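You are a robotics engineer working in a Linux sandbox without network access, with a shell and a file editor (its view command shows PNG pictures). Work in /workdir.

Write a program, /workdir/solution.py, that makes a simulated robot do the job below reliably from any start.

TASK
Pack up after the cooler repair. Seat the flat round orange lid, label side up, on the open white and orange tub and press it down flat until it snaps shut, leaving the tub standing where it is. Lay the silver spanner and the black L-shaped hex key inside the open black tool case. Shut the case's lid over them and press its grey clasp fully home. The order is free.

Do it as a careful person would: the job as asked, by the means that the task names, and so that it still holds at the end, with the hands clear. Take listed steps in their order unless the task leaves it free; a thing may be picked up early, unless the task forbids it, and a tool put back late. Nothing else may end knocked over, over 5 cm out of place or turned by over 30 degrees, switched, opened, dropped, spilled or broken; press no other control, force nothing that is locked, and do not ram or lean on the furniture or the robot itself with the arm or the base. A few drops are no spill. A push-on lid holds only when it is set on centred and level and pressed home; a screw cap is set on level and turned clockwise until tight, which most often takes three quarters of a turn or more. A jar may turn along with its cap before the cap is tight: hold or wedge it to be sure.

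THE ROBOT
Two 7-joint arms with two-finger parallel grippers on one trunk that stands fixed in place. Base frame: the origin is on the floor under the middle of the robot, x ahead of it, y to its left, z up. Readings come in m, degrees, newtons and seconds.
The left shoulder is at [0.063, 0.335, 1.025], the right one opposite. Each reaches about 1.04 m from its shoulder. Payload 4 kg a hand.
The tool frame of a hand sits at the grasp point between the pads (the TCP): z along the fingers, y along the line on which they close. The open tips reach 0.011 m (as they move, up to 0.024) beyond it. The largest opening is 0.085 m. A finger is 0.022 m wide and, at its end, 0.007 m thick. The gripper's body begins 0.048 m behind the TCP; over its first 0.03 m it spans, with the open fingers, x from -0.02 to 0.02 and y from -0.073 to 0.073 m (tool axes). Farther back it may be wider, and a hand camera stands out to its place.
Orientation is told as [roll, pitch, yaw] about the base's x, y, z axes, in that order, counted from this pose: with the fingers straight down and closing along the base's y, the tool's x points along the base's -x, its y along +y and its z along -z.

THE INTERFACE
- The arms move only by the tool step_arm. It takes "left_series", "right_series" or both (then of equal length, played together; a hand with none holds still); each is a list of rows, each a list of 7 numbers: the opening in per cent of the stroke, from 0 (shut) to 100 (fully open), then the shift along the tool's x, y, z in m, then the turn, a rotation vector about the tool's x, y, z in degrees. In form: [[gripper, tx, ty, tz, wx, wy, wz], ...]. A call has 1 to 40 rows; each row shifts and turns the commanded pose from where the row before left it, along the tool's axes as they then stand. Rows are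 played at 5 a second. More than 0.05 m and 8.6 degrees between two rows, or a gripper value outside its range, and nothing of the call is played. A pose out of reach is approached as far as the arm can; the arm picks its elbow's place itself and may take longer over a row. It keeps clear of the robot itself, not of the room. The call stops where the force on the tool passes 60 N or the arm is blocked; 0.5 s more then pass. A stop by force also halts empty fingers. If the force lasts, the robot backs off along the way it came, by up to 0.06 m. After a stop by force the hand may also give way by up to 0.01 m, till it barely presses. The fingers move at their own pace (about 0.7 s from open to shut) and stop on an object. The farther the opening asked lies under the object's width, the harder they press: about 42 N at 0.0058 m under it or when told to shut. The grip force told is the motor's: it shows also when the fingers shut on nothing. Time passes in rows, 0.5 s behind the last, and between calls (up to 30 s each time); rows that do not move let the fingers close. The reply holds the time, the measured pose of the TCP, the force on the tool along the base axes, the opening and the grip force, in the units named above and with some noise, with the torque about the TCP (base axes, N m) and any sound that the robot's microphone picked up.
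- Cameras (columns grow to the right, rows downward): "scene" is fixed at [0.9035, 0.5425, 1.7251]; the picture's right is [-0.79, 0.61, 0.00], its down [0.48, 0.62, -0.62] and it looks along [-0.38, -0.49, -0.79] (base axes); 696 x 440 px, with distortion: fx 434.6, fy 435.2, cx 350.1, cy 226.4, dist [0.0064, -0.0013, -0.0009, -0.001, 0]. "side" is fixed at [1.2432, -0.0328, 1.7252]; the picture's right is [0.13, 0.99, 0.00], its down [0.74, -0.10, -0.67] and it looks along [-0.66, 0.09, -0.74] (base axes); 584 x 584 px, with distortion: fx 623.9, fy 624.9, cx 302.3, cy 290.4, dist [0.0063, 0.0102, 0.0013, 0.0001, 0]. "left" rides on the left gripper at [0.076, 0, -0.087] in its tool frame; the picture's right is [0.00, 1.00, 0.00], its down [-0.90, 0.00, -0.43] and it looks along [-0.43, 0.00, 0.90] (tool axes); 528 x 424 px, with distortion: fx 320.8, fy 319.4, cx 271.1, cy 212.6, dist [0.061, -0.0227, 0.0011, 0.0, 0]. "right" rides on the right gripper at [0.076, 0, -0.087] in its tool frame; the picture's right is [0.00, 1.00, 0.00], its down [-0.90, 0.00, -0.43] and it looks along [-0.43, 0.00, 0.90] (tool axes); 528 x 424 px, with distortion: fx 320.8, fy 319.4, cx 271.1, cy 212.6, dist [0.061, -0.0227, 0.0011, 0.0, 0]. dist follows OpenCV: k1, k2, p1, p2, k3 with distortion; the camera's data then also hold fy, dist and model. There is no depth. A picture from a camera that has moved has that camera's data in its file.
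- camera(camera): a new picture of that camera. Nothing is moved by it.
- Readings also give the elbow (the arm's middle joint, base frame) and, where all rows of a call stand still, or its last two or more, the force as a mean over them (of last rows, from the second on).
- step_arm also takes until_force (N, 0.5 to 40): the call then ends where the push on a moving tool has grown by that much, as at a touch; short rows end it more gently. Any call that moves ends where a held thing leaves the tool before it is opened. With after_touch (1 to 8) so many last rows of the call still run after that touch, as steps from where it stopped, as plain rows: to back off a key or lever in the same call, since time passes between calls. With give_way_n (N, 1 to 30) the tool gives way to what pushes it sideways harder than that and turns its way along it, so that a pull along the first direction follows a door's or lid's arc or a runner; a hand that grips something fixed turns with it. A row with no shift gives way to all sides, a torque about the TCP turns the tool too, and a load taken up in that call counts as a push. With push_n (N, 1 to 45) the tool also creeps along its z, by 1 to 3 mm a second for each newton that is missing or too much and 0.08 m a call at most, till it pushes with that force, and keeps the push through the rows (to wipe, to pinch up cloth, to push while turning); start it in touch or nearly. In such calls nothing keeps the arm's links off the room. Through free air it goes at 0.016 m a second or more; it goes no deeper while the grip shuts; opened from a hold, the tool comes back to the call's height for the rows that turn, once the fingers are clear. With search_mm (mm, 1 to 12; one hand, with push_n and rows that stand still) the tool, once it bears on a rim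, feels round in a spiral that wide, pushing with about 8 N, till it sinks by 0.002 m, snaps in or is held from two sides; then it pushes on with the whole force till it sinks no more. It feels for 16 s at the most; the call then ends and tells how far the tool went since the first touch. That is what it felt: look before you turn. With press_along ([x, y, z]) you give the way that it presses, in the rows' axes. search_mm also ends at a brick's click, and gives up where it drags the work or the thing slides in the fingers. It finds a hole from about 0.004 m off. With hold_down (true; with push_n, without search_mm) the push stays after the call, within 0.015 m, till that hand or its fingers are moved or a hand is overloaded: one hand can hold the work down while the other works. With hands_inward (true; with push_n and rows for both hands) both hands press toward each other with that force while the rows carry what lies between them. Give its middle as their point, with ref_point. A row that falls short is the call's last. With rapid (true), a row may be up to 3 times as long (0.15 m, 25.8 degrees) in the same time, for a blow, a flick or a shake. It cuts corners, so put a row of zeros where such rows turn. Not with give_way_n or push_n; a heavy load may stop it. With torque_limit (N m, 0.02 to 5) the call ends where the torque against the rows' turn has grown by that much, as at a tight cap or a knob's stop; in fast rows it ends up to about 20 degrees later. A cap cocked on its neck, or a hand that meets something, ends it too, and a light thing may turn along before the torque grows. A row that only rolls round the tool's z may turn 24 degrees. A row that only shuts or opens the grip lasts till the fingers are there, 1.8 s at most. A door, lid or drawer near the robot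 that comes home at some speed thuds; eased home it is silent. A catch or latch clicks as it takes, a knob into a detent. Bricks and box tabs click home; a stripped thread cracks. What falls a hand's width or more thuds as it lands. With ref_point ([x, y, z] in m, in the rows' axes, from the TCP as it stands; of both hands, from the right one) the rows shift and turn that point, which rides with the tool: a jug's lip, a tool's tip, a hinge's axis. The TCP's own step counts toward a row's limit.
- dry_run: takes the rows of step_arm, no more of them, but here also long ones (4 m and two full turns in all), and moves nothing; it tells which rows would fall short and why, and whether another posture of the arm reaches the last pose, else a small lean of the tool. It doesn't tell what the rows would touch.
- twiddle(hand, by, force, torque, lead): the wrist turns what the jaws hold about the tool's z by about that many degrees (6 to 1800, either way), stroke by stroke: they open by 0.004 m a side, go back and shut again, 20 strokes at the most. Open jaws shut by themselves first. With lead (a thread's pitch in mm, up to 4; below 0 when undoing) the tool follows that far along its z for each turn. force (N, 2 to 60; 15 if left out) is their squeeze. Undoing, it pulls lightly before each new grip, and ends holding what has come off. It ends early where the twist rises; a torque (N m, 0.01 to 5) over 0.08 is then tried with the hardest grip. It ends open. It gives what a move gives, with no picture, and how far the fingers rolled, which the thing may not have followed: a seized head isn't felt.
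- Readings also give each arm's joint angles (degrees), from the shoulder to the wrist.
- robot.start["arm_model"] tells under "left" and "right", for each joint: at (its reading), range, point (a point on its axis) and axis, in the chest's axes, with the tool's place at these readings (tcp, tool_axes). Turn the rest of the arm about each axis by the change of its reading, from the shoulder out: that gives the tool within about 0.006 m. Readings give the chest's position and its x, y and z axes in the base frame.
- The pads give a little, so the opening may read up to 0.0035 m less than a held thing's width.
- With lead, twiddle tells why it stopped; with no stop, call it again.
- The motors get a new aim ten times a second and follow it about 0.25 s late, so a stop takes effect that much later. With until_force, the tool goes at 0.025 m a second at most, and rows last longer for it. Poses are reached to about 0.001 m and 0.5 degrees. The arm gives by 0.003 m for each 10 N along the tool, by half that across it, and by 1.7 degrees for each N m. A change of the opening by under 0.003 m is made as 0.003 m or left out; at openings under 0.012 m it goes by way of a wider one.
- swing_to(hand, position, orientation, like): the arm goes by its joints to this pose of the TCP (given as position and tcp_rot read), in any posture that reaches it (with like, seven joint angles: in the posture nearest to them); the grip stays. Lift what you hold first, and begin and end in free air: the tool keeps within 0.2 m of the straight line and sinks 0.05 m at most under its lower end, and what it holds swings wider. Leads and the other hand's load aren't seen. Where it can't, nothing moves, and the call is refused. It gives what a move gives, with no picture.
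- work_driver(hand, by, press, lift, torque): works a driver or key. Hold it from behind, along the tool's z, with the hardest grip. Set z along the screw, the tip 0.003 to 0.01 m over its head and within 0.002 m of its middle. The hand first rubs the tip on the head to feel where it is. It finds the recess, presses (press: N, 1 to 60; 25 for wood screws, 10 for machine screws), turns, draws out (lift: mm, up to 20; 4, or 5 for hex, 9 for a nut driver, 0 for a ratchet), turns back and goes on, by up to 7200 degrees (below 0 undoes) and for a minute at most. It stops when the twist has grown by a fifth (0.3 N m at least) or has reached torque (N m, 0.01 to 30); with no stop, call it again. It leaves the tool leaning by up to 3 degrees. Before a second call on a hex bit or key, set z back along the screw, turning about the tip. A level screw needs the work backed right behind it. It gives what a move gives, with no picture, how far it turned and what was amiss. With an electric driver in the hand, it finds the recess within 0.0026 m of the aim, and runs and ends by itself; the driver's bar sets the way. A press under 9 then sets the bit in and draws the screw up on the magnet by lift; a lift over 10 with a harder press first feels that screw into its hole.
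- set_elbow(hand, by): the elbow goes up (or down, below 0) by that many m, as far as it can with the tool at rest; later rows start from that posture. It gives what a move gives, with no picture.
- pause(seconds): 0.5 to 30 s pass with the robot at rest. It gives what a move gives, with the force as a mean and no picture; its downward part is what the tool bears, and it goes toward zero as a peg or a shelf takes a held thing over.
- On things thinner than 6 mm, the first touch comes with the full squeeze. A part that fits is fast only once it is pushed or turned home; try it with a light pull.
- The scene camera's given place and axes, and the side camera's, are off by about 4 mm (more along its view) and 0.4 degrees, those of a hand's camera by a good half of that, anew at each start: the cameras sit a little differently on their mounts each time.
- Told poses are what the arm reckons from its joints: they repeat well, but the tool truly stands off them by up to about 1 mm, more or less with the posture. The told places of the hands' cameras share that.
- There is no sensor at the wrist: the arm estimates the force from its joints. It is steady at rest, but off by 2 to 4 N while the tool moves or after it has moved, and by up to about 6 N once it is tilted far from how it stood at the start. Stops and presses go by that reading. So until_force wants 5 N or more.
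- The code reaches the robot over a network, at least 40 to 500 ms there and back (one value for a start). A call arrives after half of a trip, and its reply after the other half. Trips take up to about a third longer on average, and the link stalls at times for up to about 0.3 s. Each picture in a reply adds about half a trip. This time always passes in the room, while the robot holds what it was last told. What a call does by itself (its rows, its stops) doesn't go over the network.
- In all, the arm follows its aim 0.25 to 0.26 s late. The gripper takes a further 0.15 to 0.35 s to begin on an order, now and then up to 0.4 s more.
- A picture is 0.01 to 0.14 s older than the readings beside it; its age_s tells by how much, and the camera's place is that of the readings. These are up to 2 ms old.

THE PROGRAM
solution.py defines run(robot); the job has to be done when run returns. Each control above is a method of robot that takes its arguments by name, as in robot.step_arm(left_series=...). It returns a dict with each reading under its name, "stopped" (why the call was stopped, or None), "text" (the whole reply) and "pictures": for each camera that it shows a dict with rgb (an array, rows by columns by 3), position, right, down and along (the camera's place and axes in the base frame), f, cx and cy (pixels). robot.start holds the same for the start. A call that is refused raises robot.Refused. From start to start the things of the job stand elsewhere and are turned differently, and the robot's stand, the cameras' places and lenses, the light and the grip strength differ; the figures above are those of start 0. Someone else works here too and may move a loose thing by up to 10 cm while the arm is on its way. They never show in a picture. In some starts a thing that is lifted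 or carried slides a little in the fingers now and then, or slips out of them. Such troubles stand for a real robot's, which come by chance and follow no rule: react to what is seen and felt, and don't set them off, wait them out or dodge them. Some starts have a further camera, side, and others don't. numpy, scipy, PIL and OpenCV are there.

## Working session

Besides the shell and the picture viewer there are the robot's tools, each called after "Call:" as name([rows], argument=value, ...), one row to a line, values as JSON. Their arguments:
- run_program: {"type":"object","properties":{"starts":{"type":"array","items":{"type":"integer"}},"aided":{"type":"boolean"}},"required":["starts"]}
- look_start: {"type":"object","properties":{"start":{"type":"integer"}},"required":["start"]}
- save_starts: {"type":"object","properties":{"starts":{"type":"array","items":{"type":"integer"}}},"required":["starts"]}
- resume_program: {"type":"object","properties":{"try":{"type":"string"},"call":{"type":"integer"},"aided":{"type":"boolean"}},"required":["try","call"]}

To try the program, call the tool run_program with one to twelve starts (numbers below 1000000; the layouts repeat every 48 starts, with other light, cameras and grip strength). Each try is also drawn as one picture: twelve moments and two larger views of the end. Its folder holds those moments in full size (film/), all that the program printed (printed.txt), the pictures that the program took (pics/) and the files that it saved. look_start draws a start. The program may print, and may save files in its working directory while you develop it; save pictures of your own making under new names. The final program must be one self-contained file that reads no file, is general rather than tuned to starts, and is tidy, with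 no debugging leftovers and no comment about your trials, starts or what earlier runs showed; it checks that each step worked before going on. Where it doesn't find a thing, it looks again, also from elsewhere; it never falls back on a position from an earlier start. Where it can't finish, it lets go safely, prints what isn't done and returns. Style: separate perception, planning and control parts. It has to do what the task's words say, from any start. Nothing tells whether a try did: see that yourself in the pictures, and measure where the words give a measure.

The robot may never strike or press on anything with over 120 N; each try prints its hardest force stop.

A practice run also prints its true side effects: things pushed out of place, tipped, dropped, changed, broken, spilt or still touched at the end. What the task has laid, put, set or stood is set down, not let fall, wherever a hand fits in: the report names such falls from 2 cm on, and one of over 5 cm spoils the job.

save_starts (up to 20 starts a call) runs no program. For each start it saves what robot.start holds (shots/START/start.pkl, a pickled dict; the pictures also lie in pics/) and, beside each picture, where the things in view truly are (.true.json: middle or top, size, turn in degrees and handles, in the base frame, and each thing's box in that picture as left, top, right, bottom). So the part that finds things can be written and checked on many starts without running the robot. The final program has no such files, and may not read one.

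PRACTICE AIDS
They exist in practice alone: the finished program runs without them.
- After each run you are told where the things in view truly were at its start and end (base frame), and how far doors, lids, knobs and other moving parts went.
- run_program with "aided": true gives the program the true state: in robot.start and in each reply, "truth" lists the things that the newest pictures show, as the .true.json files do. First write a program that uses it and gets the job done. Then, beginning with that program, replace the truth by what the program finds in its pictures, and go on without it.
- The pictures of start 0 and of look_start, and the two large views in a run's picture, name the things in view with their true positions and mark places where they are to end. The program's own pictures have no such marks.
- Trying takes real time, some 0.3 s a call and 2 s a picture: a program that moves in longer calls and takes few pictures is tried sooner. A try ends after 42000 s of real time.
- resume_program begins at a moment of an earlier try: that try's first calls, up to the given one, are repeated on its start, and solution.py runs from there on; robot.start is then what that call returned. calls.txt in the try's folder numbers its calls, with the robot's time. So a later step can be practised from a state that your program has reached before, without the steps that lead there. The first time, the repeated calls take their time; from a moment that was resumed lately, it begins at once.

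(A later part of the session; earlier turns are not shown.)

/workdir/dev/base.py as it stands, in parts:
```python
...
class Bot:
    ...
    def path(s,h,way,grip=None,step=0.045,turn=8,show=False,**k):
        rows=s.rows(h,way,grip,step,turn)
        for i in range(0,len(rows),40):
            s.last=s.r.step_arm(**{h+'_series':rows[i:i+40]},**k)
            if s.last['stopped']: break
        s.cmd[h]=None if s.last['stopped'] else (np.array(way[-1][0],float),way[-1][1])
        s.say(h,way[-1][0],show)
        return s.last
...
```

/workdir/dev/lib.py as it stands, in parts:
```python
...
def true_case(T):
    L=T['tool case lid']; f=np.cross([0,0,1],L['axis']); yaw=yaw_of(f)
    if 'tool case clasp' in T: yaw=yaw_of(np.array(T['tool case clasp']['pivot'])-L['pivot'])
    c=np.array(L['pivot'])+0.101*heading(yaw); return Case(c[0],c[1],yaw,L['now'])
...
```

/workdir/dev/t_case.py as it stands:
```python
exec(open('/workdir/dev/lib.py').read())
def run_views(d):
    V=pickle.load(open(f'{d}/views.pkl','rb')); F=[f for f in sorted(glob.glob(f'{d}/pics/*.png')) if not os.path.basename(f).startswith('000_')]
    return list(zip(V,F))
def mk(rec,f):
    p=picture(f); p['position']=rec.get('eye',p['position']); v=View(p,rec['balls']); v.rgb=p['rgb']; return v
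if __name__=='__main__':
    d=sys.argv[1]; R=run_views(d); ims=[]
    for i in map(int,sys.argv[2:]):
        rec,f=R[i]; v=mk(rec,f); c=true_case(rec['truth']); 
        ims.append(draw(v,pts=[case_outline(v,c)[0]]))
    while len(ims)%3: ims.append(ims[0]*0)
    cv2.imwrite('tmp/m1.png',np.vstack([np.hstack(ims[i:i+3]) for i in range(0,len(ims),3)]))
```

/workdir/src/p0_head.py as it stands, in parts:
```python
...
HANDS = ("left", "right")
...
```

View /workdir/runs/030_start3/film.png

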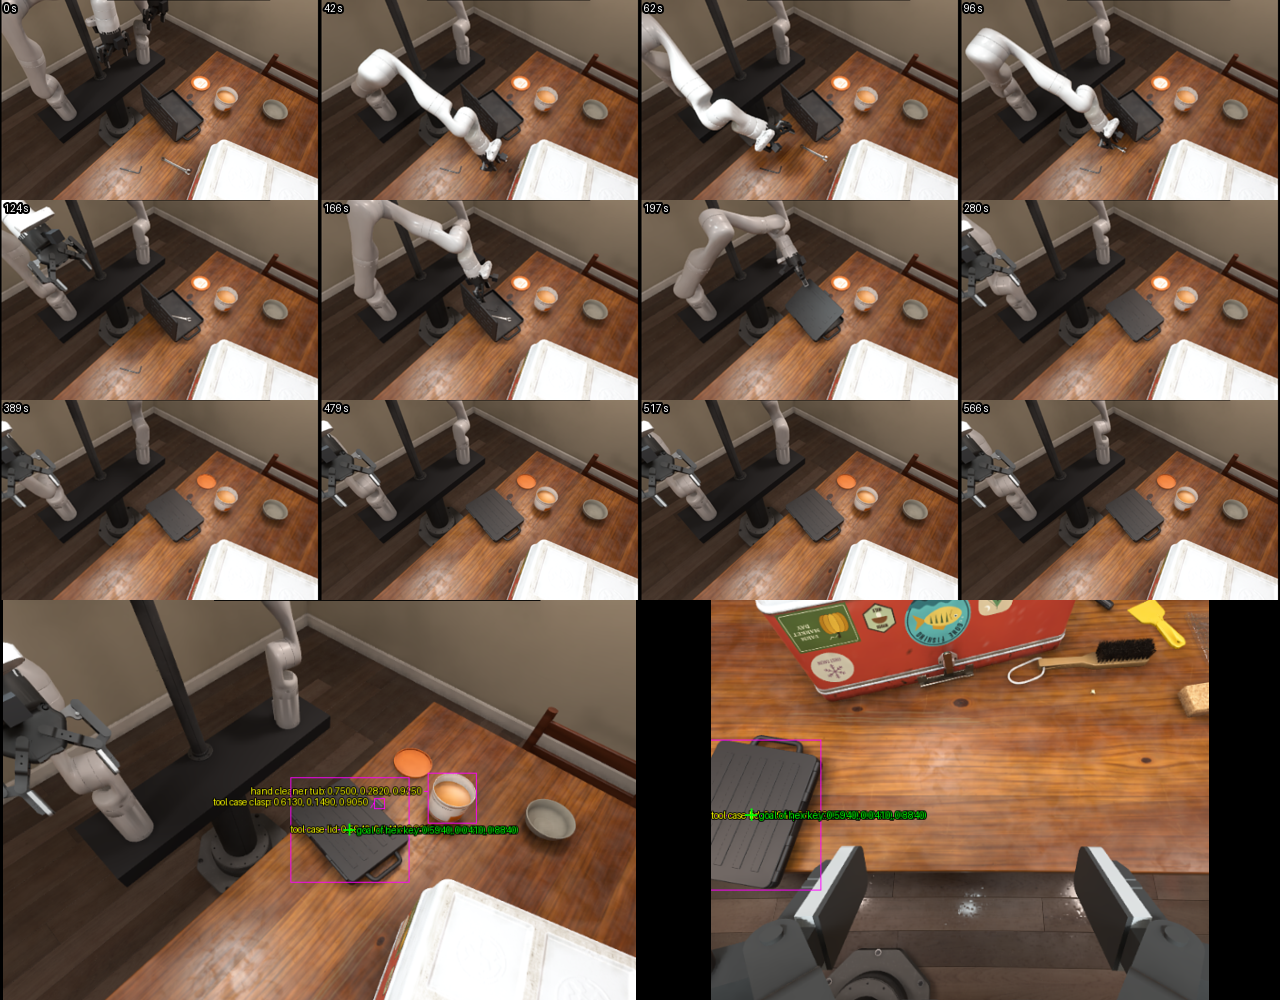

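```bash
cd /workdir && T=runs/030_start4/trace.txt; n=$(grep -n "shut_case" $T | head -1 | cut -d: -f1); sed -n "$((n-3)),\$p" $T | grep -v "find_mount\|swing<" | cut -c1-260 | head -150
```

```text
      find_lid [0.5209 0.3216 0.8895] 0.2s
      find_tub [0.8099 0.2183 0.969 ] 0.1s
60 99 move<travel<go r [0.3828, -0.1045, 1.1342] F [-0.5, 1.7, 0.1] w 0.0848   
61 VIEW 27 right check_case<confirm_case<shut_case 
      find_case [0.5345 0.0399] -22.3 85.0 0.5s
62 101 grip<shut_case<close_clasp r [0.3824, -0.105, 1.1341] F [-0.6, 1.9, 0.4] w 0.0461   
63 103 move<shut_case<close_clasp r [0.3993, -0.0645, 1.1002] F [-1.3, 0.4, -0.8] w 0.0461   
64 106 feel<shut_case<close_clasp r [0.4096, -0.0391, 1.0788] F [-1.2, -0.2, 0.9] w 0.0461   
65 114 move<shut_case<close_clasp r [0.5437, -0.0816, 0.9895] F [-0.8, 1.2, -1.7] w 0.0461   
66 116 move<shut_case<close_clasp r [0.5585, -0.0873, 0.946] F [0.3, 1.0, 1.0] w 0.0461   
67 119 move<shut_case<close_clasp r [0.5487, -0.1112, 0.9463] F [-0.8, 0.0, -0.7] w 0.0461   
68 120 move<shut_case<close_clasp r [0.524, -0.1698, 0.995] F [-1.6, 1.7, 0.7] w 0.0461   
69 122 grip<travel<go r [0.5237, -0.1693, 0.9952] F [-2.5, 2.2, -1.1] w 0.0848   
71 VIEW 28 left glance<carry_out 
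72 VIEW 29 right glance<carry_out 
      find_case [0.5415 0.0464] -22.0 0 1.0s
      find_lid [0.5209 0.3216 0.8895] 0.2s
      find_tub [0.8099 0.2183 0.969 ] 0.1s
      plan_holding right 0.62 {'back': 0.04} 0.2s
      plan_clasping left 0.46 {'lean': 10, 'side': 1} 0.4s
      plan_case_shift [-0. -0.  0.] 0.4s
      plan_holding right 0.62 {'back': 0.04} 0.2s
      plan_clasping left 0.46 {'lean': 10, 'side': 1} 0.3s
73 137 move<travel<go l [0.6473, 0.0049, 1.0089] F [0.7, 0.6, -0.5] w 0.0851   
74 VIEW 30 left check_case<confirm_case<close_clasp 
      find_case [0.542  0.0469] -23.2 0 0.5s
      plan_holding right 0.63 {'back': 0.04} 0.2s
75 141 move<travel<go r [0.4605, 0.0241, 1.0243] F [0.1, 1.4, -0.1] w 0.0848    | spanner [[0.566 0.029 0.887] -123.0 1] | tool case [-26.0] | hex key [[0.519 0.081 0.886] 48.0 0] |  case lid [[0.419 0.101 1.006] 105.0] | ase clasp [[0.642 -0.006 0.889] 75.0] 
76 144 grip<hold_case<close_clasp r [0.4612, 0.0239, 1.0246] F [0.7, 1.2, -0.8] w 0.0   
77 145 move<come_down_on<hold_case r [0.502, 0.0597, 0.9567] F [0.2, 0.9, -0.1] w 0.0   
78 148 feel<come_down_on<hold_case r [0.5014, 0.0593, 0.9306] F [-0.1, 0.1, 0.3] w 0.0   
      SETBACK 0 the shut case is not felt where it should be
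79 149 ease_off<withdraw<_traced_withdraw r [0.4876, 0.0466, 0.9605] F [-0.2, 0.7, -1.6] w 0.0   
80 151 move<withdraw<_traced_withdraw r [0.4615, 0.0231, 1.0248] F [1.3, 0.3, -1.3] w 0.0   
81 153 grip<travel<go r [0.4615, 0.0231, 1.0249] F [0.5, 0.1, -0.2] w 0.0851   
82 157 move<travel<go r [0.4392, -0.3824, 1.3478] F [1.7, 0.1, -0.1] w 0.0851   
83 158 move<travel<go r [0.44, -0.3794, 1.3503] F [3.2, 0.2, 0.7] w 0.0851   
84 162 move<travel<go l [0.4408, 0.3598, 1.3501] F [-0.5, -1.3, 1.6] w 0.0851   
85 VIEW 31 left glance<carry_out 
86 VIEW 32 right glance<carry_out 
      find_case [0.5355 0.0459] -24.9 0 0.9s
      find_lid [0.5211 0.3217 0.8895] 0.2s
      find_tub [0.8099 0.2184 0.969 ] 0.1s
      plan_holding left 0.63 {'back': 0.04} 0.1s
      plan_clasping right 0.44 {'lean': 10, 'side': 1} 0.4s
      plan_case_shift [-0. -0.  0.] 0.4s
      plan_holding left 0.63 {'back': 0.04} 0.1s
      plan_clasping right 0.44 {'lean': 10, 'side': 1} 0.3s
87 168 move<travel<go r [0.6384, -0.0017, 1.0081] F [1.2, -1.2, 1.7] w 0.0851   
88 VIEW 33 right check_case<confirm_case<close_clasp 
      find_case [0.5345 0.0479] -25.9 0 0.6s
      plan_holding left 0.63 {'back': 0.04} 0.1s
89 172 move<travel<go l [0.4752, 0.0866, 1.0351] F [-2.2, -1.8, 0.2] w 0.0851    | spanner [[0.556 -0.039 0.904] -130.0 37] | tool case [-30.0] | hex key [[0.552 -0.011 0.89] 45.0 37] |  case lid [[0.454 0.021 0.963] 105.0] | ase clasp [[0.685 -0.112 1.019] 75
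90 174 grip<hold_case<close_clasp l [0.4752, 0.0867, 1.0355] F [-2.2, -1.3, 0.4] w 0.0    | spanner [[0.559 -0.04 0.901] -131.0 29] | hex key [[0.553 -0.011 0.889] 44.0 29] |  case lid [[0.464 0.015 0.976] 105.0] | ase clasp [[0.7 -0.12 0.995] 75.0] | case bod
91 176 move<come_down_on<hold_case l [0.5038, 0.0682, 0.9563] F [-0.9, -0.5, 0.2] w 0.0    | spanner [[0.553 -0.037 0.907] -128.0 47] | hex key [[0.551 -0.01 0.89] 47.0 47] |  case lid [[0.442 0.028 0.944] 105.0] | ase clasp [[0.662 -0.098 1.046] 75.0] | case 
92 178 feel<come_down_on<hold_case l [0.5045, 0.0687, 0.9512] F [0.2, -1.0, 1.1] w 0.0 stopped in row 5 (left hand): the force on the tool changed by as much   | spanner [[0.552 -0.036 0.908] -128.0 50] | hex key [[0.551 -0.01 0.89] 48.0 50] |  case lid [[0.44
      SETBACK 1 the shut case is not felt where it should be
93 179 ease_off<withdraw<_traced_withdraw l [0.4934, 0.0754, 0.9842] F [2.0, -1.2, 0.0] w 0.0    | spanner [[0.557 -0.039 0.904] -129.0 38] | hex key [[0.552 -0.01 0.89] 46.0 38] |  case lid [[0.453 0.022 0.961] 105.0] | ase clasp [[0.684 -0.11 1.022] 75.0] | 
94 180 move<withdraw<_traced_withdraw l [0.4753, 0.0873, 1.0361] F [0.8, -2.1, -2.6] w 0.0    | spanner [[0.559 -0.04 0.901] -130.0 29] | tool case [-29.0] | hex key [[0.553 -0.011 0.889] 44.0 29] |  case lid [[0.464 0.015 0.976] 105.0] | ase clasp [[0.702 -0.
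95 183 grip<travel<go l [0.475, 0.0874, 1.0359] F [0.7, -1.9, -2.3] w 0.0851    | spanner [[0.557 -0.039 0.904] -129.0 37] | hex key [[0.552 -0.01 0.89] 45.0 37] |  case lid [[0.454 0.021 0.963] 105.0] | ase clasp [[0.687 -0.111 1.018] 75.0] | case body [[0.59
96 186 move<travel<go l [0.4423, 0.3604, 1.3507] F [-0.4, -2.5, 1.6] w 0.0851    | spanner [[0.567 -0.045 0.887] -132.0 1] | hex key [[0.558 -0.014 0.886] 43.0 0] |  case lid [[0.537 -0.026 1.01] 91.3] | ase clasp [[0.732 -0.134 0.889] 75.0] | case body [[0.62
97 186 move<travel<go l [0.4399, 0.359, 1.3497] F [-0.6, -2.8, 0.3] w 0.0851   
98 190 move<travel<go r [0.4384, -0.3807, 1.3501] F [2.3, 0.7, 0.5] w 0.0851   
99 VIEW 34 left glance<carry_out 
100 VIEW 35 right glance<carry_out 
      find_case [ 0.63   -0.0786] -28.5 92.0 1.0s
      find_lid [0.5213 0.3215 0.8895] 0.2s
      find_tub [0.8101 0.2183 0.969 ] 0.1s
101 196 move<travel<go r [0.4352, -0.2039, 1.1329] F [-0.8, 0.5, -0.5] w 0.0851   
102 197 move<travel<go r [0.4358, -0.2022, 1.1346] F [-0.3, 2.0, -0.9] w 0.0851   
103 VIEW 36 right check_case<confirm_case<shut_case 
      find_case [ 0.623  -0.0796] -28.8 92.0 0.5s
104 199 grip<shut_case<close_clasp r [0.4357, -0.2022, 1.1347] F [-0.4, 2.0, -1.0] w 0.0464   
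105 201 move<shut_case<close_clasp r [0.4571, -0.1634, 1.1009] F [-0.4, 0.1, -2.1] w 0.0464   
106 204 feel<shut_case<close_clasp r [0.4699, -0.1393, 1.0788] F [-0.8, 0.6, 1.6] w 0.0464   
107 212 move<shut_case<close_clasp r [0.6057, -0.1985, 1.0122] F [2.3, 1.6, -1.1] w 0.0464    | spanner [[0.568 -0.044 0.887] -132.0 1] | hex key [[0.558 -0.014 0.886] 42.0 0] |  case lid [[0.617 -0.07 0.961] 30.5]
108 216 move<shut_case<close_clasp r [0.6331, -0.2105, 0.9474] F [-0.1, 1.5, -0.9] w 0.0464    | spanner [[0.568 -0.044 0.887] -131.0 1] | hex key [[0.559 -0.013 0.886] 43.0 0] |  case lid [[0.63 -0.076 0.923] 7.2] | ase clasp [[0.733 -0.133 0.889] 75.0] | cas
109 216 move<shut_case<close_clasp r [0.6323, -0.2125, 0.9457] F [-1.8, 1.1, -0.7] w 0.0464    |  case lid [[0.63 -0.076 0.921] 6.2]
110 219 move<shut_case<close_clasp r [0.6198, -0.2358, 0.9461] F [-0.7, 1.2, 0.1] w 0.0464  ['heard: thud']  |  case lid [[0.631 -0.077 0.91] -0.0]
111 220 move<shut_case<close_clasp r [0.5892, -0.291, 0.9963] F [0.1, 0.9, -0.1] w 0.0464   
112 222 grip<travel<go r [0.5899, -0.2909, 0.9955] F [0.3, 2.4, -0.3] w 0.0851   
114 VIEW 37 left glance<carry_out 
115 VIEW 38 right glance<carry_out 
      find_case [ 0.63   -0.0791] -28.1 0 1.1s
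      find_lid [0.5213 0.3213 0.8895] 0.2s
      find_tub [0.8099 0.2181 0.969 ] 0.1s
      plan_holding left 1.30 {'back': 0.06} 0.4s
      plan_holding left 1.56 {'back': 0.06} 0.4s
      plan_clasping right 2.78 {'lean': 18, 'side': -1} 1.1s
      plan_case_shift [-0.  0.  0.] 1.1s
      plan_holding left 1.30 {'back': 0.06} 0.4s
      plan_holding left 1.56 {'back': 0.06} 0.4s
      plan_clasping right 2.78 {'lean': 18, 'side': -1} 1.1s
116 239 move<travel<go r [0.7163, -0.1248, 1.0058] F [0.5, -0.9, 1.2] w 0.0851   
117 VIEW 39 right check_case<confirm_case<close_clasp 
      find_case [ 0.6265 -0.0736] -28.4 0 0.5s
      plan_holding left 1.04 {'back': 0.06} 0.3s
118 244 move<travel<go l [0.5308, -0.0063, 1.0274] F [-0.7, -2.0, -1.7] w 0.0851   
119 246 move<travel<go l [0.5309, -0.0064, 1.0252] F [-0.4, -1.7, -1.2] w 0.0851   
120 248 grip<hold_case<close_clasp l [0.5309, -0.0068, 1.0247] F [-0.5, -1.6, -1.1] w 0.0   
121 249 move<come_down_on<hold_case l [0.5752, -0.0393, 0.9572] F [-1.1, 0.0, 1.2] w 0.0   
122 252 feel<come_down_on<hold_case l [0.5744, -0.0384, 0.9374] F [-0.8, 1.0, 1.1] w 0.0 stopped in row 9 (left hand): the force on the tool changed by as much  
123 254 press<hold_case<close_clasp l [0.5755, -0.0396, 0.936] F [-5.5, 7.1, 25.7] w 0.0    | spanner [[0.57 -0.045 0.887] -131.0 1] | hex key [[0.56 -0.015 0.886] 43.0 0] |  case lid [[0.632 -0.078 0.91] -0.0] | ase clasp [[0.735 -0.134 0.889] 75.0] | case bo
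124 256 press<hold_case<close_clasp l [0.5761, -0.0404, 0.9358] F [-7.6, 9.8, 37.5] w 0.0    | spanner [[0.571 -0.047 0.887] -131.0 1] | hex key [[0.561 -0.016 0.886] 43.0 0] |  case lid [[0.633 -0.079 0.91] -0.0] | ase clasp [[0.736 -0.135 0.889] 75.0] | case
125 VIEW 40 right check_case<confirm_case<close_clasp 
      find_case [ 0.6305 -0.0766] -28.7 0 0.6s
126 258 grip<raise_flap<close_clasp r [0.7163, -0.1247, 1.005] F [1.6, 0.9, 0.3] w 0.0435    | hex key [[0.562 -0.016 0.886] 43.0 0]
127 260 move<raise_flap<close_clasp r [0.7431, -0.1379, 0.9454] F [2.3, -0.7, 0.3] w 0.0435    | ase clasp [[0.736 -0.136 0.889] 75.0] | case body [[0.627 -0.097 0.893] -29.0 0]
128 263 feel<raise_flap<close_clasp r [0.7431, -0.138, 0.9096] F [2.4, -0.2, 0.5] w 0.0435    |  case lid [[0.633 -0.08 0.91] -0.0]
129 264 grip<raise_flap<close_clasp r [0.7432, -0.1384, 0.9094] F [-0.3, -1.5, 0.1] w 0.0282    | hex key [[0.562 -0.017 0.886] 43.0 0]
130 268 raise_flap<close_clasp<carry_out r [0.7368, -0.1352, 0.9299] F [3.9, -2.6, -2.0] w 0.0282    |  case lid [[0.634 -0.08 0.91] -0.0] | ase clasp [[0.733 -0.134 0.902] 18.0]
131 269 grip<raise_flap<close_clasp r [0.7357, -0.1333, 0.9292] F [0.4, -0.2, -0.7] w 0.0435    | spanner [[0.572 -0.048 0.887] -131.0 1] | ase clasp [[0.733 -0.134 0.902] 17.5] | case body [[0.628 -0.097 0.893] -29.0 0]
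132 271 move<press_clasp<close_clasp r [0.7639, -0.1489, 0.9302] F [0.4, 1.0, 0.5] w 0.0435   
133 272 grip<press_clasp<close_clasp r [0.7644, -0.1502, 0.9309] F [0.9, 1.2, 0.4] w 0.0   
134 275 feel<press_clasp<close_clasp r [0.7422, -0.1381, 0.9321] F [4.0, -1.8, 0.3] w 0.0 stopped in row 12 (right hand): the force on the tool changed by as mu   | ase clasp [[0.732 -0.134 0.904] 8.4]
135 277 press<press_clasp<close_clasp r [0.7415, -0.138, 0.9322] F [13.5, -3.1, 1.4] w 0.0    | ase clasp [[0.732 -0.134 0.904] 7.2] | case body [[0.628 -0.098 0.893] -29.0 0]
136 279 press<press_clasp<close_clasp r [0.7396, -0.1382, 0.9328] F [17.8, -4.3, 2.6] w 0.0    | spanner [[0.571 -0.048 0.887] -132.0 1] |  case lid [[0.633 -0.081 0.91] -0.0] | ase clasp [[0.73 -0.134 0.904] 6.4] | case body [[0.627 -0.098 0.893] -29.0 0]
137 281 press<press_clasp<close_clasp r [0.7365, -0.1395, 0.9327] F [22.3, -7.0, 3.1] w 0.0    | spanner [[0.569 -0.048 0.887] -132.0 1] | hex key [[0.56 -0.017 0.886] 42.0 0] |  case lid [[0.631 -0.081 0.91] -0.0] | ase clasp [[0.727 -0.135 0.904] 5.8] | case
138 282 press<press_clasp<close_clasp r [0.731, -0.1385, 0.9331] F [27.2, -10.5, 4.6] w 0.0  ['heard: click']  | spanner [[0.567 -0.047 0.887] -133.0 1] | tool case [-30.0] | hex key [[0.558 -0.016 0.886] 42.0 0] |  case lid [[0.628 -0.081 0.91] -0.0] | ase cl
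139 284 ease_off<press_clasp<close_clasp r [0.7509, -0.1424, 0.933] F [2.0, 0.1, -0.4] w 0.0    | spanner [[0.569 -0.049 0.887] -133.0 1] | hex key [[0.561 -0.018 0.886] 42.0 0] |  case lid [[0.631 -0.082 0.91] -0.0] | ase clasp [[0.726 -0.136 0.905] 0.0] | ca
140 286 move<press_clasp<close_clasp r [0.7156, -0.1243, 1.0056] F [0.6, 0.0, 0.5] w 0.0    | spanner [[0.57 -0.049 0.887] -133.0 1]
141 288 ease_off<close_clasp<carry_out l [0.5758, -0.04, 0.9553] F [-1.0, -1.8, -0.2] w 0.0    | spanner [[0.569 -0.047 0.887] -133.0 1] | hex key [[0.56 -0.016 0.886] 42.0 0] |  case lid [[0.63 -0.081 0.91] -0.0] | ase clasp [[0.725 -0.135 0.905] 0.0] | case 
142 290 move<close_clasp<carry_out l [0.53, -0.0056, 1.0248] F [-0.7, -2.2, 0.0] w 0.0   
143 292 grip<travel<go l [0.5306, -0.0058, 1.025] F [-0.7, -2.3, -0.6] w 0.0851   
144 295 move<travel<go l [0.4389, 0.3606, 1.3496] F [0.7, -2.1, 0.7] w 0.0851   
145 298 grip<travel<go r [0.7159, -0.124, 1.0056] F [1.6, -0.8, -0.8] w 0.0851   
146 303 move<travel<go r [0.4391, -0.3797, 1.3503] F [1.9, -0.2, -1.4] w 0.0851   
147 VIEW 41 left glance<carry_out 
148 VIEW 42 right glance<carry_out 
      find_case [ 0.6305 -0.0831] -29.1 0 1.0s
      find_lid [0.5215 0.3215 0.8895] 0.2s
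      find_tub [0.8103 0.2181 0.969 ] 0.1s
149 308 move<travel<go r [0.6299, -0.083, 1.043] F [0.1, -0.7, 0.0] w 0.0851   
150 VIEW 43 right check_case<confirm_case<drag_case 
      find_case [ 0.6295 -0.0781] -29.0 0 0.5s
151 310 grip<drag_case<put_case_back r [0.6297, -0.0829, 1.0434] F [-0.9, 0.0, -0.4] w 0.0605   
152 312 move<come_down_on<drag_case r [0.63, -0.0828, 0.9497] F [0.9, -0.6, -1.2] w 0.0605   
153 314 feel<come_down_on<drag_case r [0.6299, -0.0827, 0.9322] F [0.1, -0.1, 2.6] w 0.0605 stopped in row 8 (right hand): the force on the tool changed by as muc  
154 321 draw_along<drag_case<put_case_back r [0.5461, 0.0479, 0.9322] F [2.7, -2.4, 15.3] w 0.0582    | spanner [[0.494 0.065 0.887] -133.0 1] | hex key [[0.485 0.096 0.886] 42.0 0] |  case lid [[0.555 0.031 0.91] -0.0] | ase clasp [[0.65 -0.023 0.905] 0.0] | 
155 322 ease_off<drag_case<put_case_back r [0.542, 0.0495, 0.9433] F [1.6, 0.3, 0.1] w 0.0608 stopped in row 4 (right hand): the held thing left the tool; the comma   | spanner [[0.492 0.066 0.887] -133.0 1] | hex key [[0.483 0.097 0.886] 42.0 0] |  case lid [
156 324 move<drag_case<put_case_back r [0.543, 0.0465, 1.044] F [-0.3, 1.4, -0.6] w 0.0605   
157 325 grip<travel<go r [0.5431, 0.0465, 1.0442] F [-0.4, 1.2, -0.1] w 0.0851   
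158 329 move<travel<go r [0.4397, -0.3807, 1.3497] F [2.6, 0.0, -0.1] w 0.0851   
159 VIEW 44 left glance<carry_out 
160 VIEW 45 right glance<carry_out 
      find_case [0.551  0.0309] -30.2 0 1.1s
      find_lid [0.5215 0.3215 0.8895] 0.2s
      find_tub [0.8103 0.2181 0.969 ] 0.1s
161 VIEW 46 left glance<carry_out 
162 VIEW 47 right glance<carry_out 
```

```bash
cd /workdir && grep -n "find_case\|VIEW" runs/030_start4/trace.txt | cut -c1-110 | head -48; cat dev/t_show.py dev/lib.py dev/diag.py
```

```text
5:3 VIEW 0 left survey<carry_out 
6:4 VIEW 1 right survey<carry_out 
8:6 VIEW 2 left survey<carry_out 
12:      find_case [0.544  0.0464] -22.7 95.75 1.3s
18:8 VIEW 3 scene case_has_left<stow_tool<<lambda> 
19:9 VIEW 4 side case_has_left<stow_tool<<lambda> 
22:11 VIEW 5 right pick_tool<transfer_tool<stow_tool 
30:18 VIEW 6 scene case_has_left<track_case<carry_tool 
31:19 VIEW 7 side case_has_left<track_case<carry_tool 
35:21 VIEW 8 scene case_has_left<track_case<carry_tool 
36:22 VIEW 9 side case_has_left<track_case<carry_tool  | spanner [[0.574 0.032 0.931] -120.0 1]
44:28 VIEW 10 scene case_has_left<check_stowed<stow_tool 
45:29 VIEW 11 side case_has_left<check_stowed<stow_tool 
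48:30 VIEW 12 right check_stowed<stow_tool<<lambda> 
51:32 VIEW 13 left glance<carry_out 
52:33 VIEW 14 right glance<carry_out 
53:      find_case [0.5435 0.0454] -22.1 96.5 0.8s
57:34 VIEW 15 scene case_has_left<stow_tool<<lambda> 
58:35 VIEW 16 side case_has_left<stow_tool<<lambda> 
63:37 VIEW 17 right pick_tool<transfer_tool<stow_tool 
71:44 VIEW 18 scene case_has_left<track_case<carry_tool 
72:45 VIEW 19 side case_has_left<track_case<carry_tool 
76:47 VIEW 20 scene case_has_left<track_case<carry_tool  | hex key [[0.525 0.081 0.93] 50.0 0]
77:48 VIEW 21 side case_has_left<track_case<carry_tool 
85:54 VIEW 22 scene case_has_left<check_stowed<stow_tool 
86:55 VIEW 23 side case_has_left<check_stowed<stow_tool 
89:56 VIEW 24 right check_stowed<stow_tool<<lambda> 
92:58 VIEW 25 left glance<carry_out 
93:59 VIEW 26 right glance<carry_out 
94:      find_case [0.543  0.0459] -22.6 85.0 1.0s
98:61 VIEW 27 right check_case<confirm_case<shut_case 
99:      find_case [0.5345 0.0399] -22.3 85.0 0.5s
109:71 VIEW 28 left glance<carry_out 
110:72 VIEW 29 right glance<carry_out 
111:      find_case [0.5415 0.0464] -22.0 0 1.0s
120:74 VIEW 30 left check_case<confirm_case<close_clasp 
121:      find_case [0.542  0.0469] -23.2 0 0.5s
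134:85 VIEW 31 left glance<carry_out 
135:86 VIEW 32 right glance<carry_out 
136:      find_case [0.5355 0.0459] -24.9 0 0.9s
145:88 VIEW 33 right check_case<confirm_case<close_clasp 
146:      find_case [0.5345 0.0479] -25.9 0 0.6s
159:99 VIEW 34 left glance<carry_out 
160:100 VIEW 35 right glance<carry_out 
161:      find_case [ 0.63   -0.0786] -28.5 92.0 1.0s
166:103 VIEW 36 right check_case<confirm_case<shut_case 
167:      find_case [ 0.623  -0.0796] -28.8 92.0 0.5s
178:114 VIEW 37 left glance<carry_out 
exec(open('/workdir/dev/t_case.py').read().split("if __name__")[0])
ims=[]
for a in sys.argv[1:]:
    d,i=a.split(':'); rec,f=run_views('runs/'+d)[int(i)]; ims.append(cv2.imread(f))
ims=[cv2.resize(i,(528,424)) for i in ims]
while len(ims)%3: ims.append(ims[0]*0)
cv2.imwrite('tmp/m1.png',np.vstack([np.hstack(ims[i:i+3]) for i in range(0,len(ims),3)]))
import glob,json,pickle,time,sys,os,warnings
def source(parts='p0 p1 p2 p3'):
    return ''.join(open(glob.glob(f'/workdir/src/{p}_*.py')[0]).read() for p in parts.split())
exec(source())
def picture(f):
    d=json.load(open(f.replace('.png','.json'))); d['rgb']=cv2.imread(f)[...,::-1].copy(); return d
def hand_view(f,opening=0.085):
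    d=picture(f); A=np.column_stack([d['right'],d['down'],d['along']]); C=np.array([[0,1,0],[-0.903,0,-0.43],[-0.43,0,0.903]]).T
    R=A@C.T; p=np.array(d['position'])-R@[0.076,0,-0.087]
    v=View(d,carried(hand_balls(opening),[Pose(p,R)])[0]); v.rgb=d['rgb']; return v
def draw(v,blocks=(),pts=(),s=1):
    im=cv2.resize(v.rgb[...,::-1].copy(),None,fx=s,fy=s); m=np.isnan(v.warm); m=cv2.resize(m.astype(np.uint8),None,fx=s,fy=s)>0; im[m]=im[m]//2+(60,0,0)
    for b in blocks:
        uv=(v.pixels(b.corners())+0.5)*s-0.5; cv2.polylines(im,[cv2.convexHull(np.round(np.clip(uv,-3000,3000)*8).astype(np.int32))],True,(0,255,0),1,cv2.LINE_AA,3)
    for P in pts:
        for u in (v.pixels(np.atleast_2d(P))+0.5)*s-0.5: cv2.circle(im,tuple(np.round(np.clip(u,-3000,3000)*8).astype(int).tolist()),8,(255,255,0),-1,cv2.LINE_AA,3)
    return im
def true_case(T):
    L=T['tool case lid']; f=np.cross([0,0,1],L['axis']); yaw=yaw_of(f)
    if 'tool case clasp' in T: yaw=yaw_of(np.array(T['tool case clasp']['pivot'])-L['pivot'])
    c=np.array(L['pivot'])+0.101*heading(yaw); return Case(c[0],c[1],yaw,L['now'])
def wrap(a,m=360): return (a+m/2)%m-m/2
sys.path.insert(0,'/workdir/dev')
from lay import layout
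def true_scene(n):
    T=layout(n); st=pickle.load(open(f'/workdir/shots/{n}/start.pkl','rb')); sc=Scene()
    V=[View(st['pictures'][c],np.zeros((0,4))) for c in st['pictures'] if c not in HANDS]
    if 'lid' in T: lid=np.array(T['lid']['centre'])
    else: lid=max((on_bench(x,y,LID_HEIGHT) for x in np.arange(0.37,0.58,0.05) for y in(0.22,0.27,0.32)),key=lambda c:max(climb(lambda p:label_agreement(v,c+[*p,0]),(0,0),(0.004,0.004),1)[1] for v in V))
    lid[2]=BENCH+LID_HEIGHT; sc.lid=lid; sc.bench=Bench(lid[0]-0.09,lid[1]+0.33,0); sc.cooler=Cooler(*(sc.bench.origin[:2]+[0.606,-0.935]),16)
    sc.case=true_case(T); sc.tub=on_bench(*T['hand cleaner tub']['centre'][:2],TUB_HEIGHT); sc.clutter=[upright_cylinder(on_bench(lid[0]+0.41,lid[1]+0.09),0.07,0.05)]
    for k in(SPANNER,HEX_KEY):
        t=T[k.name]; c=np.array(t['centre'])+(yawed(t['yaw'])@[0.007,-0.0155,0] if k is HEX_KEY else 0); sc.tools[k]=Tool(k,c[0],c[1],t['yaw'])
    return st,sc
exec(open('/workdir/dev/lib.py').read())
from collections import Counter
def setup(n):
    st,sc=true_scene(n); arms={h:Arm(st,h) for h in HANDS}; Q={h:arms[h].postures(survey_pose(y,0.42))[0] for h,y in(('left',0.42),('right',-0.42))}
    return sc,arms,Q
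def worst(P,o):
    balls,touching=loaded_hand(o.opening,o.load); B=carried(balls,traced(o.poses)); res=[]
    for name,block in P.blocks.items():
        if name in o.ignores: continue
        d=block.distance(B[...,:3])-B[...,3]-block.margin
        if name in o.touches: d[:,:touching]=9
        i=np.unravel_index(d.argmin(),d.shape); res.append((d.min(),name,f'{i[0]}/{len(d)}',tuple(balls[i[1]].round(3).tolist())))
    oa=P.other_arm(o.hand); f=B.reshape(-1,4); res.append(((cdist(f[:,:3],oa[:,:3])-f[:,3:]-oa[:,3]).min()-0.015,'other arm','',''))
    return min(res)
def why(P,opts,show=3,maxn=30):
    C=Counter(); near=[]; ok=[]; sm=9
    for o in opts:
        s=P.arms[o.hand].stretch(o.poses); sm=min(sm,s.max())
        if s.max()>P.LONGEST: C['far']+=1; continue
        if s.min()<P.SHORTEST: C['near']+=1; continue
        w=worst(P,o)
        if w[0]<=0: C[w[1]]+=1; near.append((round(w[0],4),*w[1:],o.hand,{k:v for k,v in vars(o).items() if k in('leans','lean','side','way') and k!='way' or k=='way' and len(v)==2})); continue
        ok.append(o)
    ok.sort(key=lambda o:o.cost)
    for o in ok[:maxn]:
        oa=P.other_arm(o.hand)
        if not P.find_postures(o,oa): C['postures']+=1
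        elif o.route is not None and not P.find_route(o,oa): C['route']+=1
        else: C['OK']+=1
    print('  ',dict(C),'least stretch %.3f'%sm)
    if not C['OK']:
        for x in sorted(near,key=lambda x:-x[0])[:show]: print('     ',x)
    return ok
def unplain(x):
    if isinstance(x,tuple) and x[0]=='obj': o=object.__new__(globals()[x[1]]); vars(o).update(unplain(x[2])); return o
    if isinstance(x,tuple) and x[0]=='kind': return {k.name:k for k in TOOLS}[x[1]]
    if isinstance(x,tuple) and x[0]=='dict': return {unplain(k):unplain(v) for k,v in x[1]}
    if isinstance(x,list): return [unplain(v) for v in x]
    return x
def dumped(run,i):
    sc,Q=pickle.load(open(f'/workdir/runs/{run}/scenes.pkl','rb'))[i]; sc=unplain(sc); st=pickle.load(open(f'/workdir/shots/{int(run.split("start")[1])%48}/start.pkl','rb'))
    return sc,Planner({h:Arm(st,h) for h in HANDS},sc,Q)
```

```bash
cd /workdir && T=runs/030_start10/trace.txt; n=$(grep -n "shut_case" $T | head -1 | cut -d: -f1); sed -n "1,$((n-4))p" $T | grep find_case; sed -n "$((n-3)),\$p" $T | grep  "find_case\|SETBACK\|case lid" | cut -c1-230 | head -40
```

```text
      find_case [0.7266 0.0228] -2.4 93.5 1.8s
      find_case [0.7261 0.0228] -3.2 85.0 0.8s
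      find_case [0.7261 0.0223] -1.7 85.0 0.9s
      find_case [0.7291 0.0238] -1.9 85.0 0.6s
64 115 feel<shut_case<close_clasp l [0.6396, 0.1537, 1.0797] F [-1.2, 4.5, 1.8] w 0.0465    | spanner [[0.726 -0.01 0.887] 45.0 1] | tool case [-2.0] | hex key [[0.768 -0.035 0.886] -139.0 0] |  case lid [[0.6 0.026 1.006] 105.0] 
65 123 move<shut_case<close_clasp l [0.7895, 0.1367, 0.9623] F [-0.4, 1.3, 0.4] w 0.0465    | spanner [[0.726 -0.011 0.887] 46.0 1] | hex key [[0.769 -0.036 0.886] -138.0 0] |  case lid [[0.6 0.025 1.006] 105.0] | ase clasp [[0.84
      find_case [0.7231 0.0168] -0.1 0 0.9s
      find_case [0.7311 0.0228] -3.4 0 0.5s
      SETBACK 0 the shut case is not felt where it should be
      find_case [0.7236 0.0173] -0.7 0 0.9s
      find_case [0.7246 0.0173] -0.4 0 0.4s
      SETBACK 1 the shut case is not felt where it should be
      find_case [0.7241 0.0173] -0.7 0 0.9s
      find_case [0.7266 0.0163] -1.0 0 0.4s
      SETBACK 2 the shut case is not felt where it should be
      find_case None 0.9s
      find_case [0.7256 0.017 ] -0.8 85.0 1.1s
      find_case [0.6751 0.0195] -2.1 85.0 0.5s
      SETBACK 3 the case is not where it was
      find_case [0.7261 0.017 ] -0.8 99.5 0.9s
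      find_case [0.7286 0.02  ] -0.9 99.5 0.5s
121 248 move<shut_case<close_clasp l [0.7605, 0.1316, 1.0122] F [-0.5, 2.1, -2.3] w 0.0465    | spanner [[0.725 -0.014 0.887] 46.0 1] | hex key [[0.768 -0.039 0.886] -138.0 0] |  case lid [[0.711 0.018 0.965] 33.0] | ase clasp [[0
122 251 move<shut_case<close_clasp l [0.7925, 0.1313, 0.9439] F [1.2, 2.5, -2.0] w 0.0465    | spanner [[0.725 -0.016 0.887] 46.0 1] | hex key [[0.767 -0.041 0.886] -138.0 0] |  case lid [[0.727 0.015 0.92] 5.7] | ase clasp [[0.84
123 254 move<shut_case<close_clasp l [0.7936, 0.1568, 0.9446] F [0.2, 2.2, -0.9] w 0.0465  ['heard: thud']  | spanner [[0.725 -0.017 0.887] 46.0 1] |  case lid [[0.728 0.015 0.91] -0.0]
      find_case [0.7251 0.011 ] -0.9 0 1.0s
      find_case [0.7256 0.0145] -1.8 0 0.4s
136 285 draw_along<drag_case<close_clasp l [0.6683, 0.0593, 0.9354] F [5.0, -3.0, 13.1] w 0.058    | spanner [[0.667 0.019 0.887] 47.0 1] | tool case [-1.0] | hex key [[0.71 -0.005 0.886] -138.0 0] |  case lid [[0.67 0.051 0.91] -
137 287 ease_off<drag_case<close_clasp l [0.6636, 0.0628, 0.9461] F [-0.4, 0.3, 0.8] w 0.0605 stopped in row 4 (left hand): the held thing left the tool; the comman   | spanner [[0.664 0.022 0.887] 46.0 1] | hex key [[0.707 -0.002
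      find_case [0.6638 0.0536] -1.6 0 0.9s
      find_case [0.6638 0.0546] -0.9 0 0.5s
149 314 draw_along<drag_case<put_case_back r [0.7319, 0.0266, 0.9341] F [-2.4, 1.1, 8.9] w 0.0619    | spanner [[0.724 0.001 0.887] 47.0 1] | hex key [[0.766 -0.024 0.886] -137.0 0] |  case lid [[0.726 0.032 0.91] -0.0] | ase clas
      find_case [0.7236 0.0298] -0.4 0 0.9s
      find_case [0.7241 0.0313] -0.9 0 1.0s
      find_case [0.7246 0.0303] -0.5 0 1.0s
      find_case [0.7241 0.0318] -1.2 0 0.5s
216 457 draw_along<drag_case<close_clasp l [0.6656, 0.0766, 0.935] F [2.6, -3.7, 13.6] w 0.0585    | spanner [[0.664 0.042 0.887] 46.0 1] | hex key [[0.706 0.017 0.886] -137.0 0] |  case lid [[0.666 0.073 0.91] -0.0] | ase clasp [
217 458 ease_off<drag_case<close_clasp l [0.6622, 0.0804, 0.9489] F [-2.2, -0.7, -0.1] w 0.0599 stopped in row 4 (left hand): the held thing left the tool; the comman   | spanner [[0.661 0.044 0.887] 46.0 1] | hex key [[0.704 0.01
      find_case [0.6609 0.0751] -1.3 0 1.1s
      find_case [0.6634 0.0756] -1.6 0 0.6s
229 489 press<hold_case<close_clasp r [0.5937, 0.0765, 0.9375] F [-6.5, -6.2, 25.1] w 0.0    | spanner [[0.662 0.045 0.887] 46.0 1] | hex key [[0.705 0.02 0.886] -138.0 0] |  case lid [[0.665 0.076 0.91] -0.0] | ase clasp [[0.782 
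230 491 press<hold_case<close_clasp r [0.5938, 0.0768, 0.9372] F [-9.7, -8.5, 38.5] w 0.0    | spanner [[0.663 0.045 0.887] 46.0 1] | tool case [-2.0] | hex key [[0.706 0.02 0.886] -138.0 0] |  case lid [[0.666 0.077 0.91] -0.0] |
      find_case [0.6654 0.0776] -1.9 0 0.6s
234 499 feel<raise_flap<close_clasp l [0.7916, 0.0735, 0.9099] F [-0.4, -0.3, 0.5] w 0.0428    | spanner [[0.664 0.046 0.887] 46.0 1] |  case lid [[0.667 0.077 0.91] -0.0] | ase clasp [[0.784 0.074 0.889] 75.0] | case body [[0.669
```

```bash
cd /workdir && python3 dev/t_show.py 030_start4:0 030_start4:1 030_start4:2 030_start4:3 030_start4:4 030_start4:27; cat dev/t_case.py
```

```text
exec(open('/workdir/dev/lib.py').read())
def run_views(d):
    V=pickle.load(open(f'{d}/views.pkl','rb')); F=[f for f in sorted(glob.glob(f'{d}/pics/*.png')) if not os.path.basename(f).startswith('000_')]
    return list(zip(V,F))
def mk(rec,f):
    p=picture(f); p['position']=rec.get('eye',p['position']); v=View(p,rec['balls']); v.rgb=p['rgb']; return v
if __name__=='__main__':
    d=sys.argv[1]; R=run_views(d); ims=[]
    for i in map(int,sys.argv[2:]):
        rec,f=R[i]; v=mk(rec,f); c=true_case(rec['truth']); 
        ims.append(draw(v,pts=[case_outline(v,c)[0]]))
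    while len(ims)%3: ims.append(ims[0]*0)
    cv2.imwrite('tmp/m1.png',np.vstack([np.hstack(ims[i:i+3]) for i in range(0,len(ims),3)]))
```

View /workdir/tmp/m1.png

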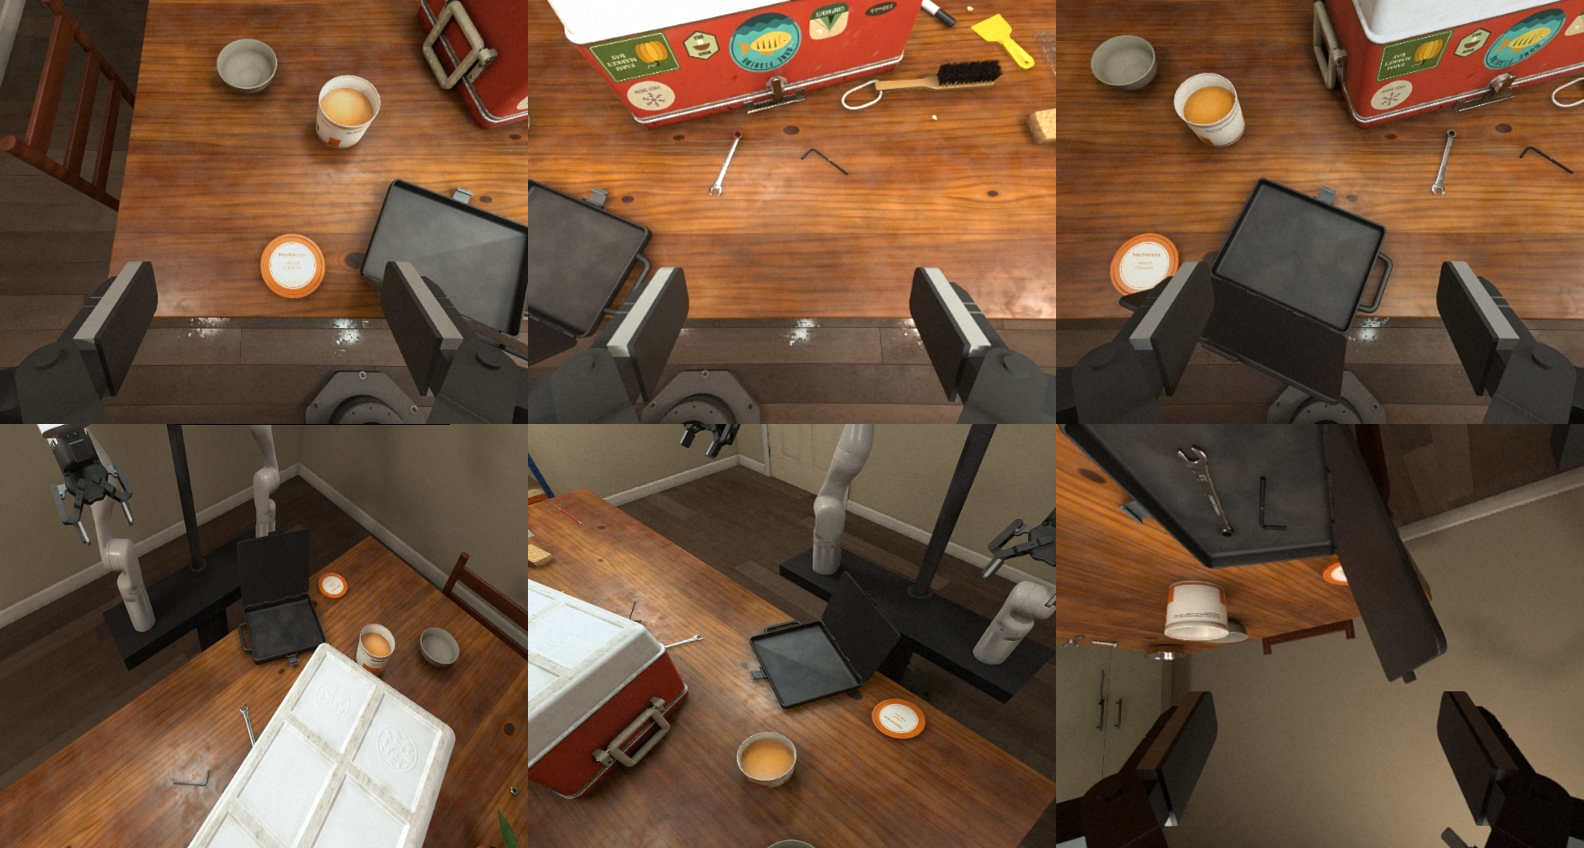

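```bash
cd /workdir && ls runs | tr '\n' ' '; cat > dev/mk_caseset.py <<'EOF'
exec(open('/workdir/dev/t_case.py').read().split("if __name__")[0])
S=[]
for d in sorted(glob.glob('/workdir/runs/*')):
    if not os.path.exists(d+'/views.pkl'): continue
    try: R=run_views(d)
    except Exception: continue
    i=0; last=None
    while i<len(R):
        rec,f=R[i]; w=rec['where'].split('<')
        kind='glance' if w[0] in('glance','survey') else 'close' if 'shut_case' in rec['where'] or 'confirm_case<shut' in rec['where'] else None
        if kind is None or 'tool case lid' not in rec['truth'] or 'eye' not in rec: i+=1; continue
        g=[R[i]]; i+=1
        while kind=='glance' and i<len(R) and R[i][0]['where'].split('<')[0] in(w[0],'case_has_left') and R[i][0]['call']-g[-1][0]['call']<=(3 if w[0]=='survey' else 1) and len(g)<5 and not (len(g)>=2 and w[0]=='glance' and R[i][0]['camera'] in HANDS): g.append(R[i]); i+=1
        T=g[-1][0]['truth']
        if T.get('tool case body',{}).get('tilt',0)>3: continue
        c=true_case(T); key=(kind,len(g),round(c.origin[0],2),round(c.origin[1],2),round(c.opening))
        if key!=last: S.append((os.path.basename(d),kind,g,(*c.origin[:2],c.yaw,c.opening)))
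        last=key
pickle.dump(S,open('/workdir/tmp/caseset.pkl','wb'))
from collections import Counter
print(len(S),Counter((k,c[3]>5) for _,k,_,c in S),sorted({int(d.split('start')[1]) for d,*_ in S}))
EOF
python3 dev/mk_caseset.py
```

```text
003_start1 004_start0 005_start0 006_start18 007_start18 008_start18 009_start0 010_start0 011_start0 012_start0 013_start0 014_start1 014_start18 014_start29 014_start9 015_start0 015_start1 015_start10 015_start11 015_start2 015_start3 015_start4 015_start5 015_start6 015_start7 015_start8 015_start9 016_start0 016_start7 017_start0 018_start0 019_start15 019_start4 020_start15 020_start3 021_start0 021_start1 021_start19 021_start8 022_start1 023_start0 024_start0 024_start1 024_start19 024_start8 025_start10 025_start2 025_start3 025_start4 025_start5 025_start6 025_start7 025_start9 026_start2 027_start2 027_start3 028_start9 029_start9 030_start10 030_start3 030_start4 030_start5 030_start6 030_start7 208 Counter({('glance', True): 105, ('glance', False): 82, ('close', True): 21}) [0, 1, 2, 3, 4, 5, 6, 7, 8, 9, 10, 19]
```

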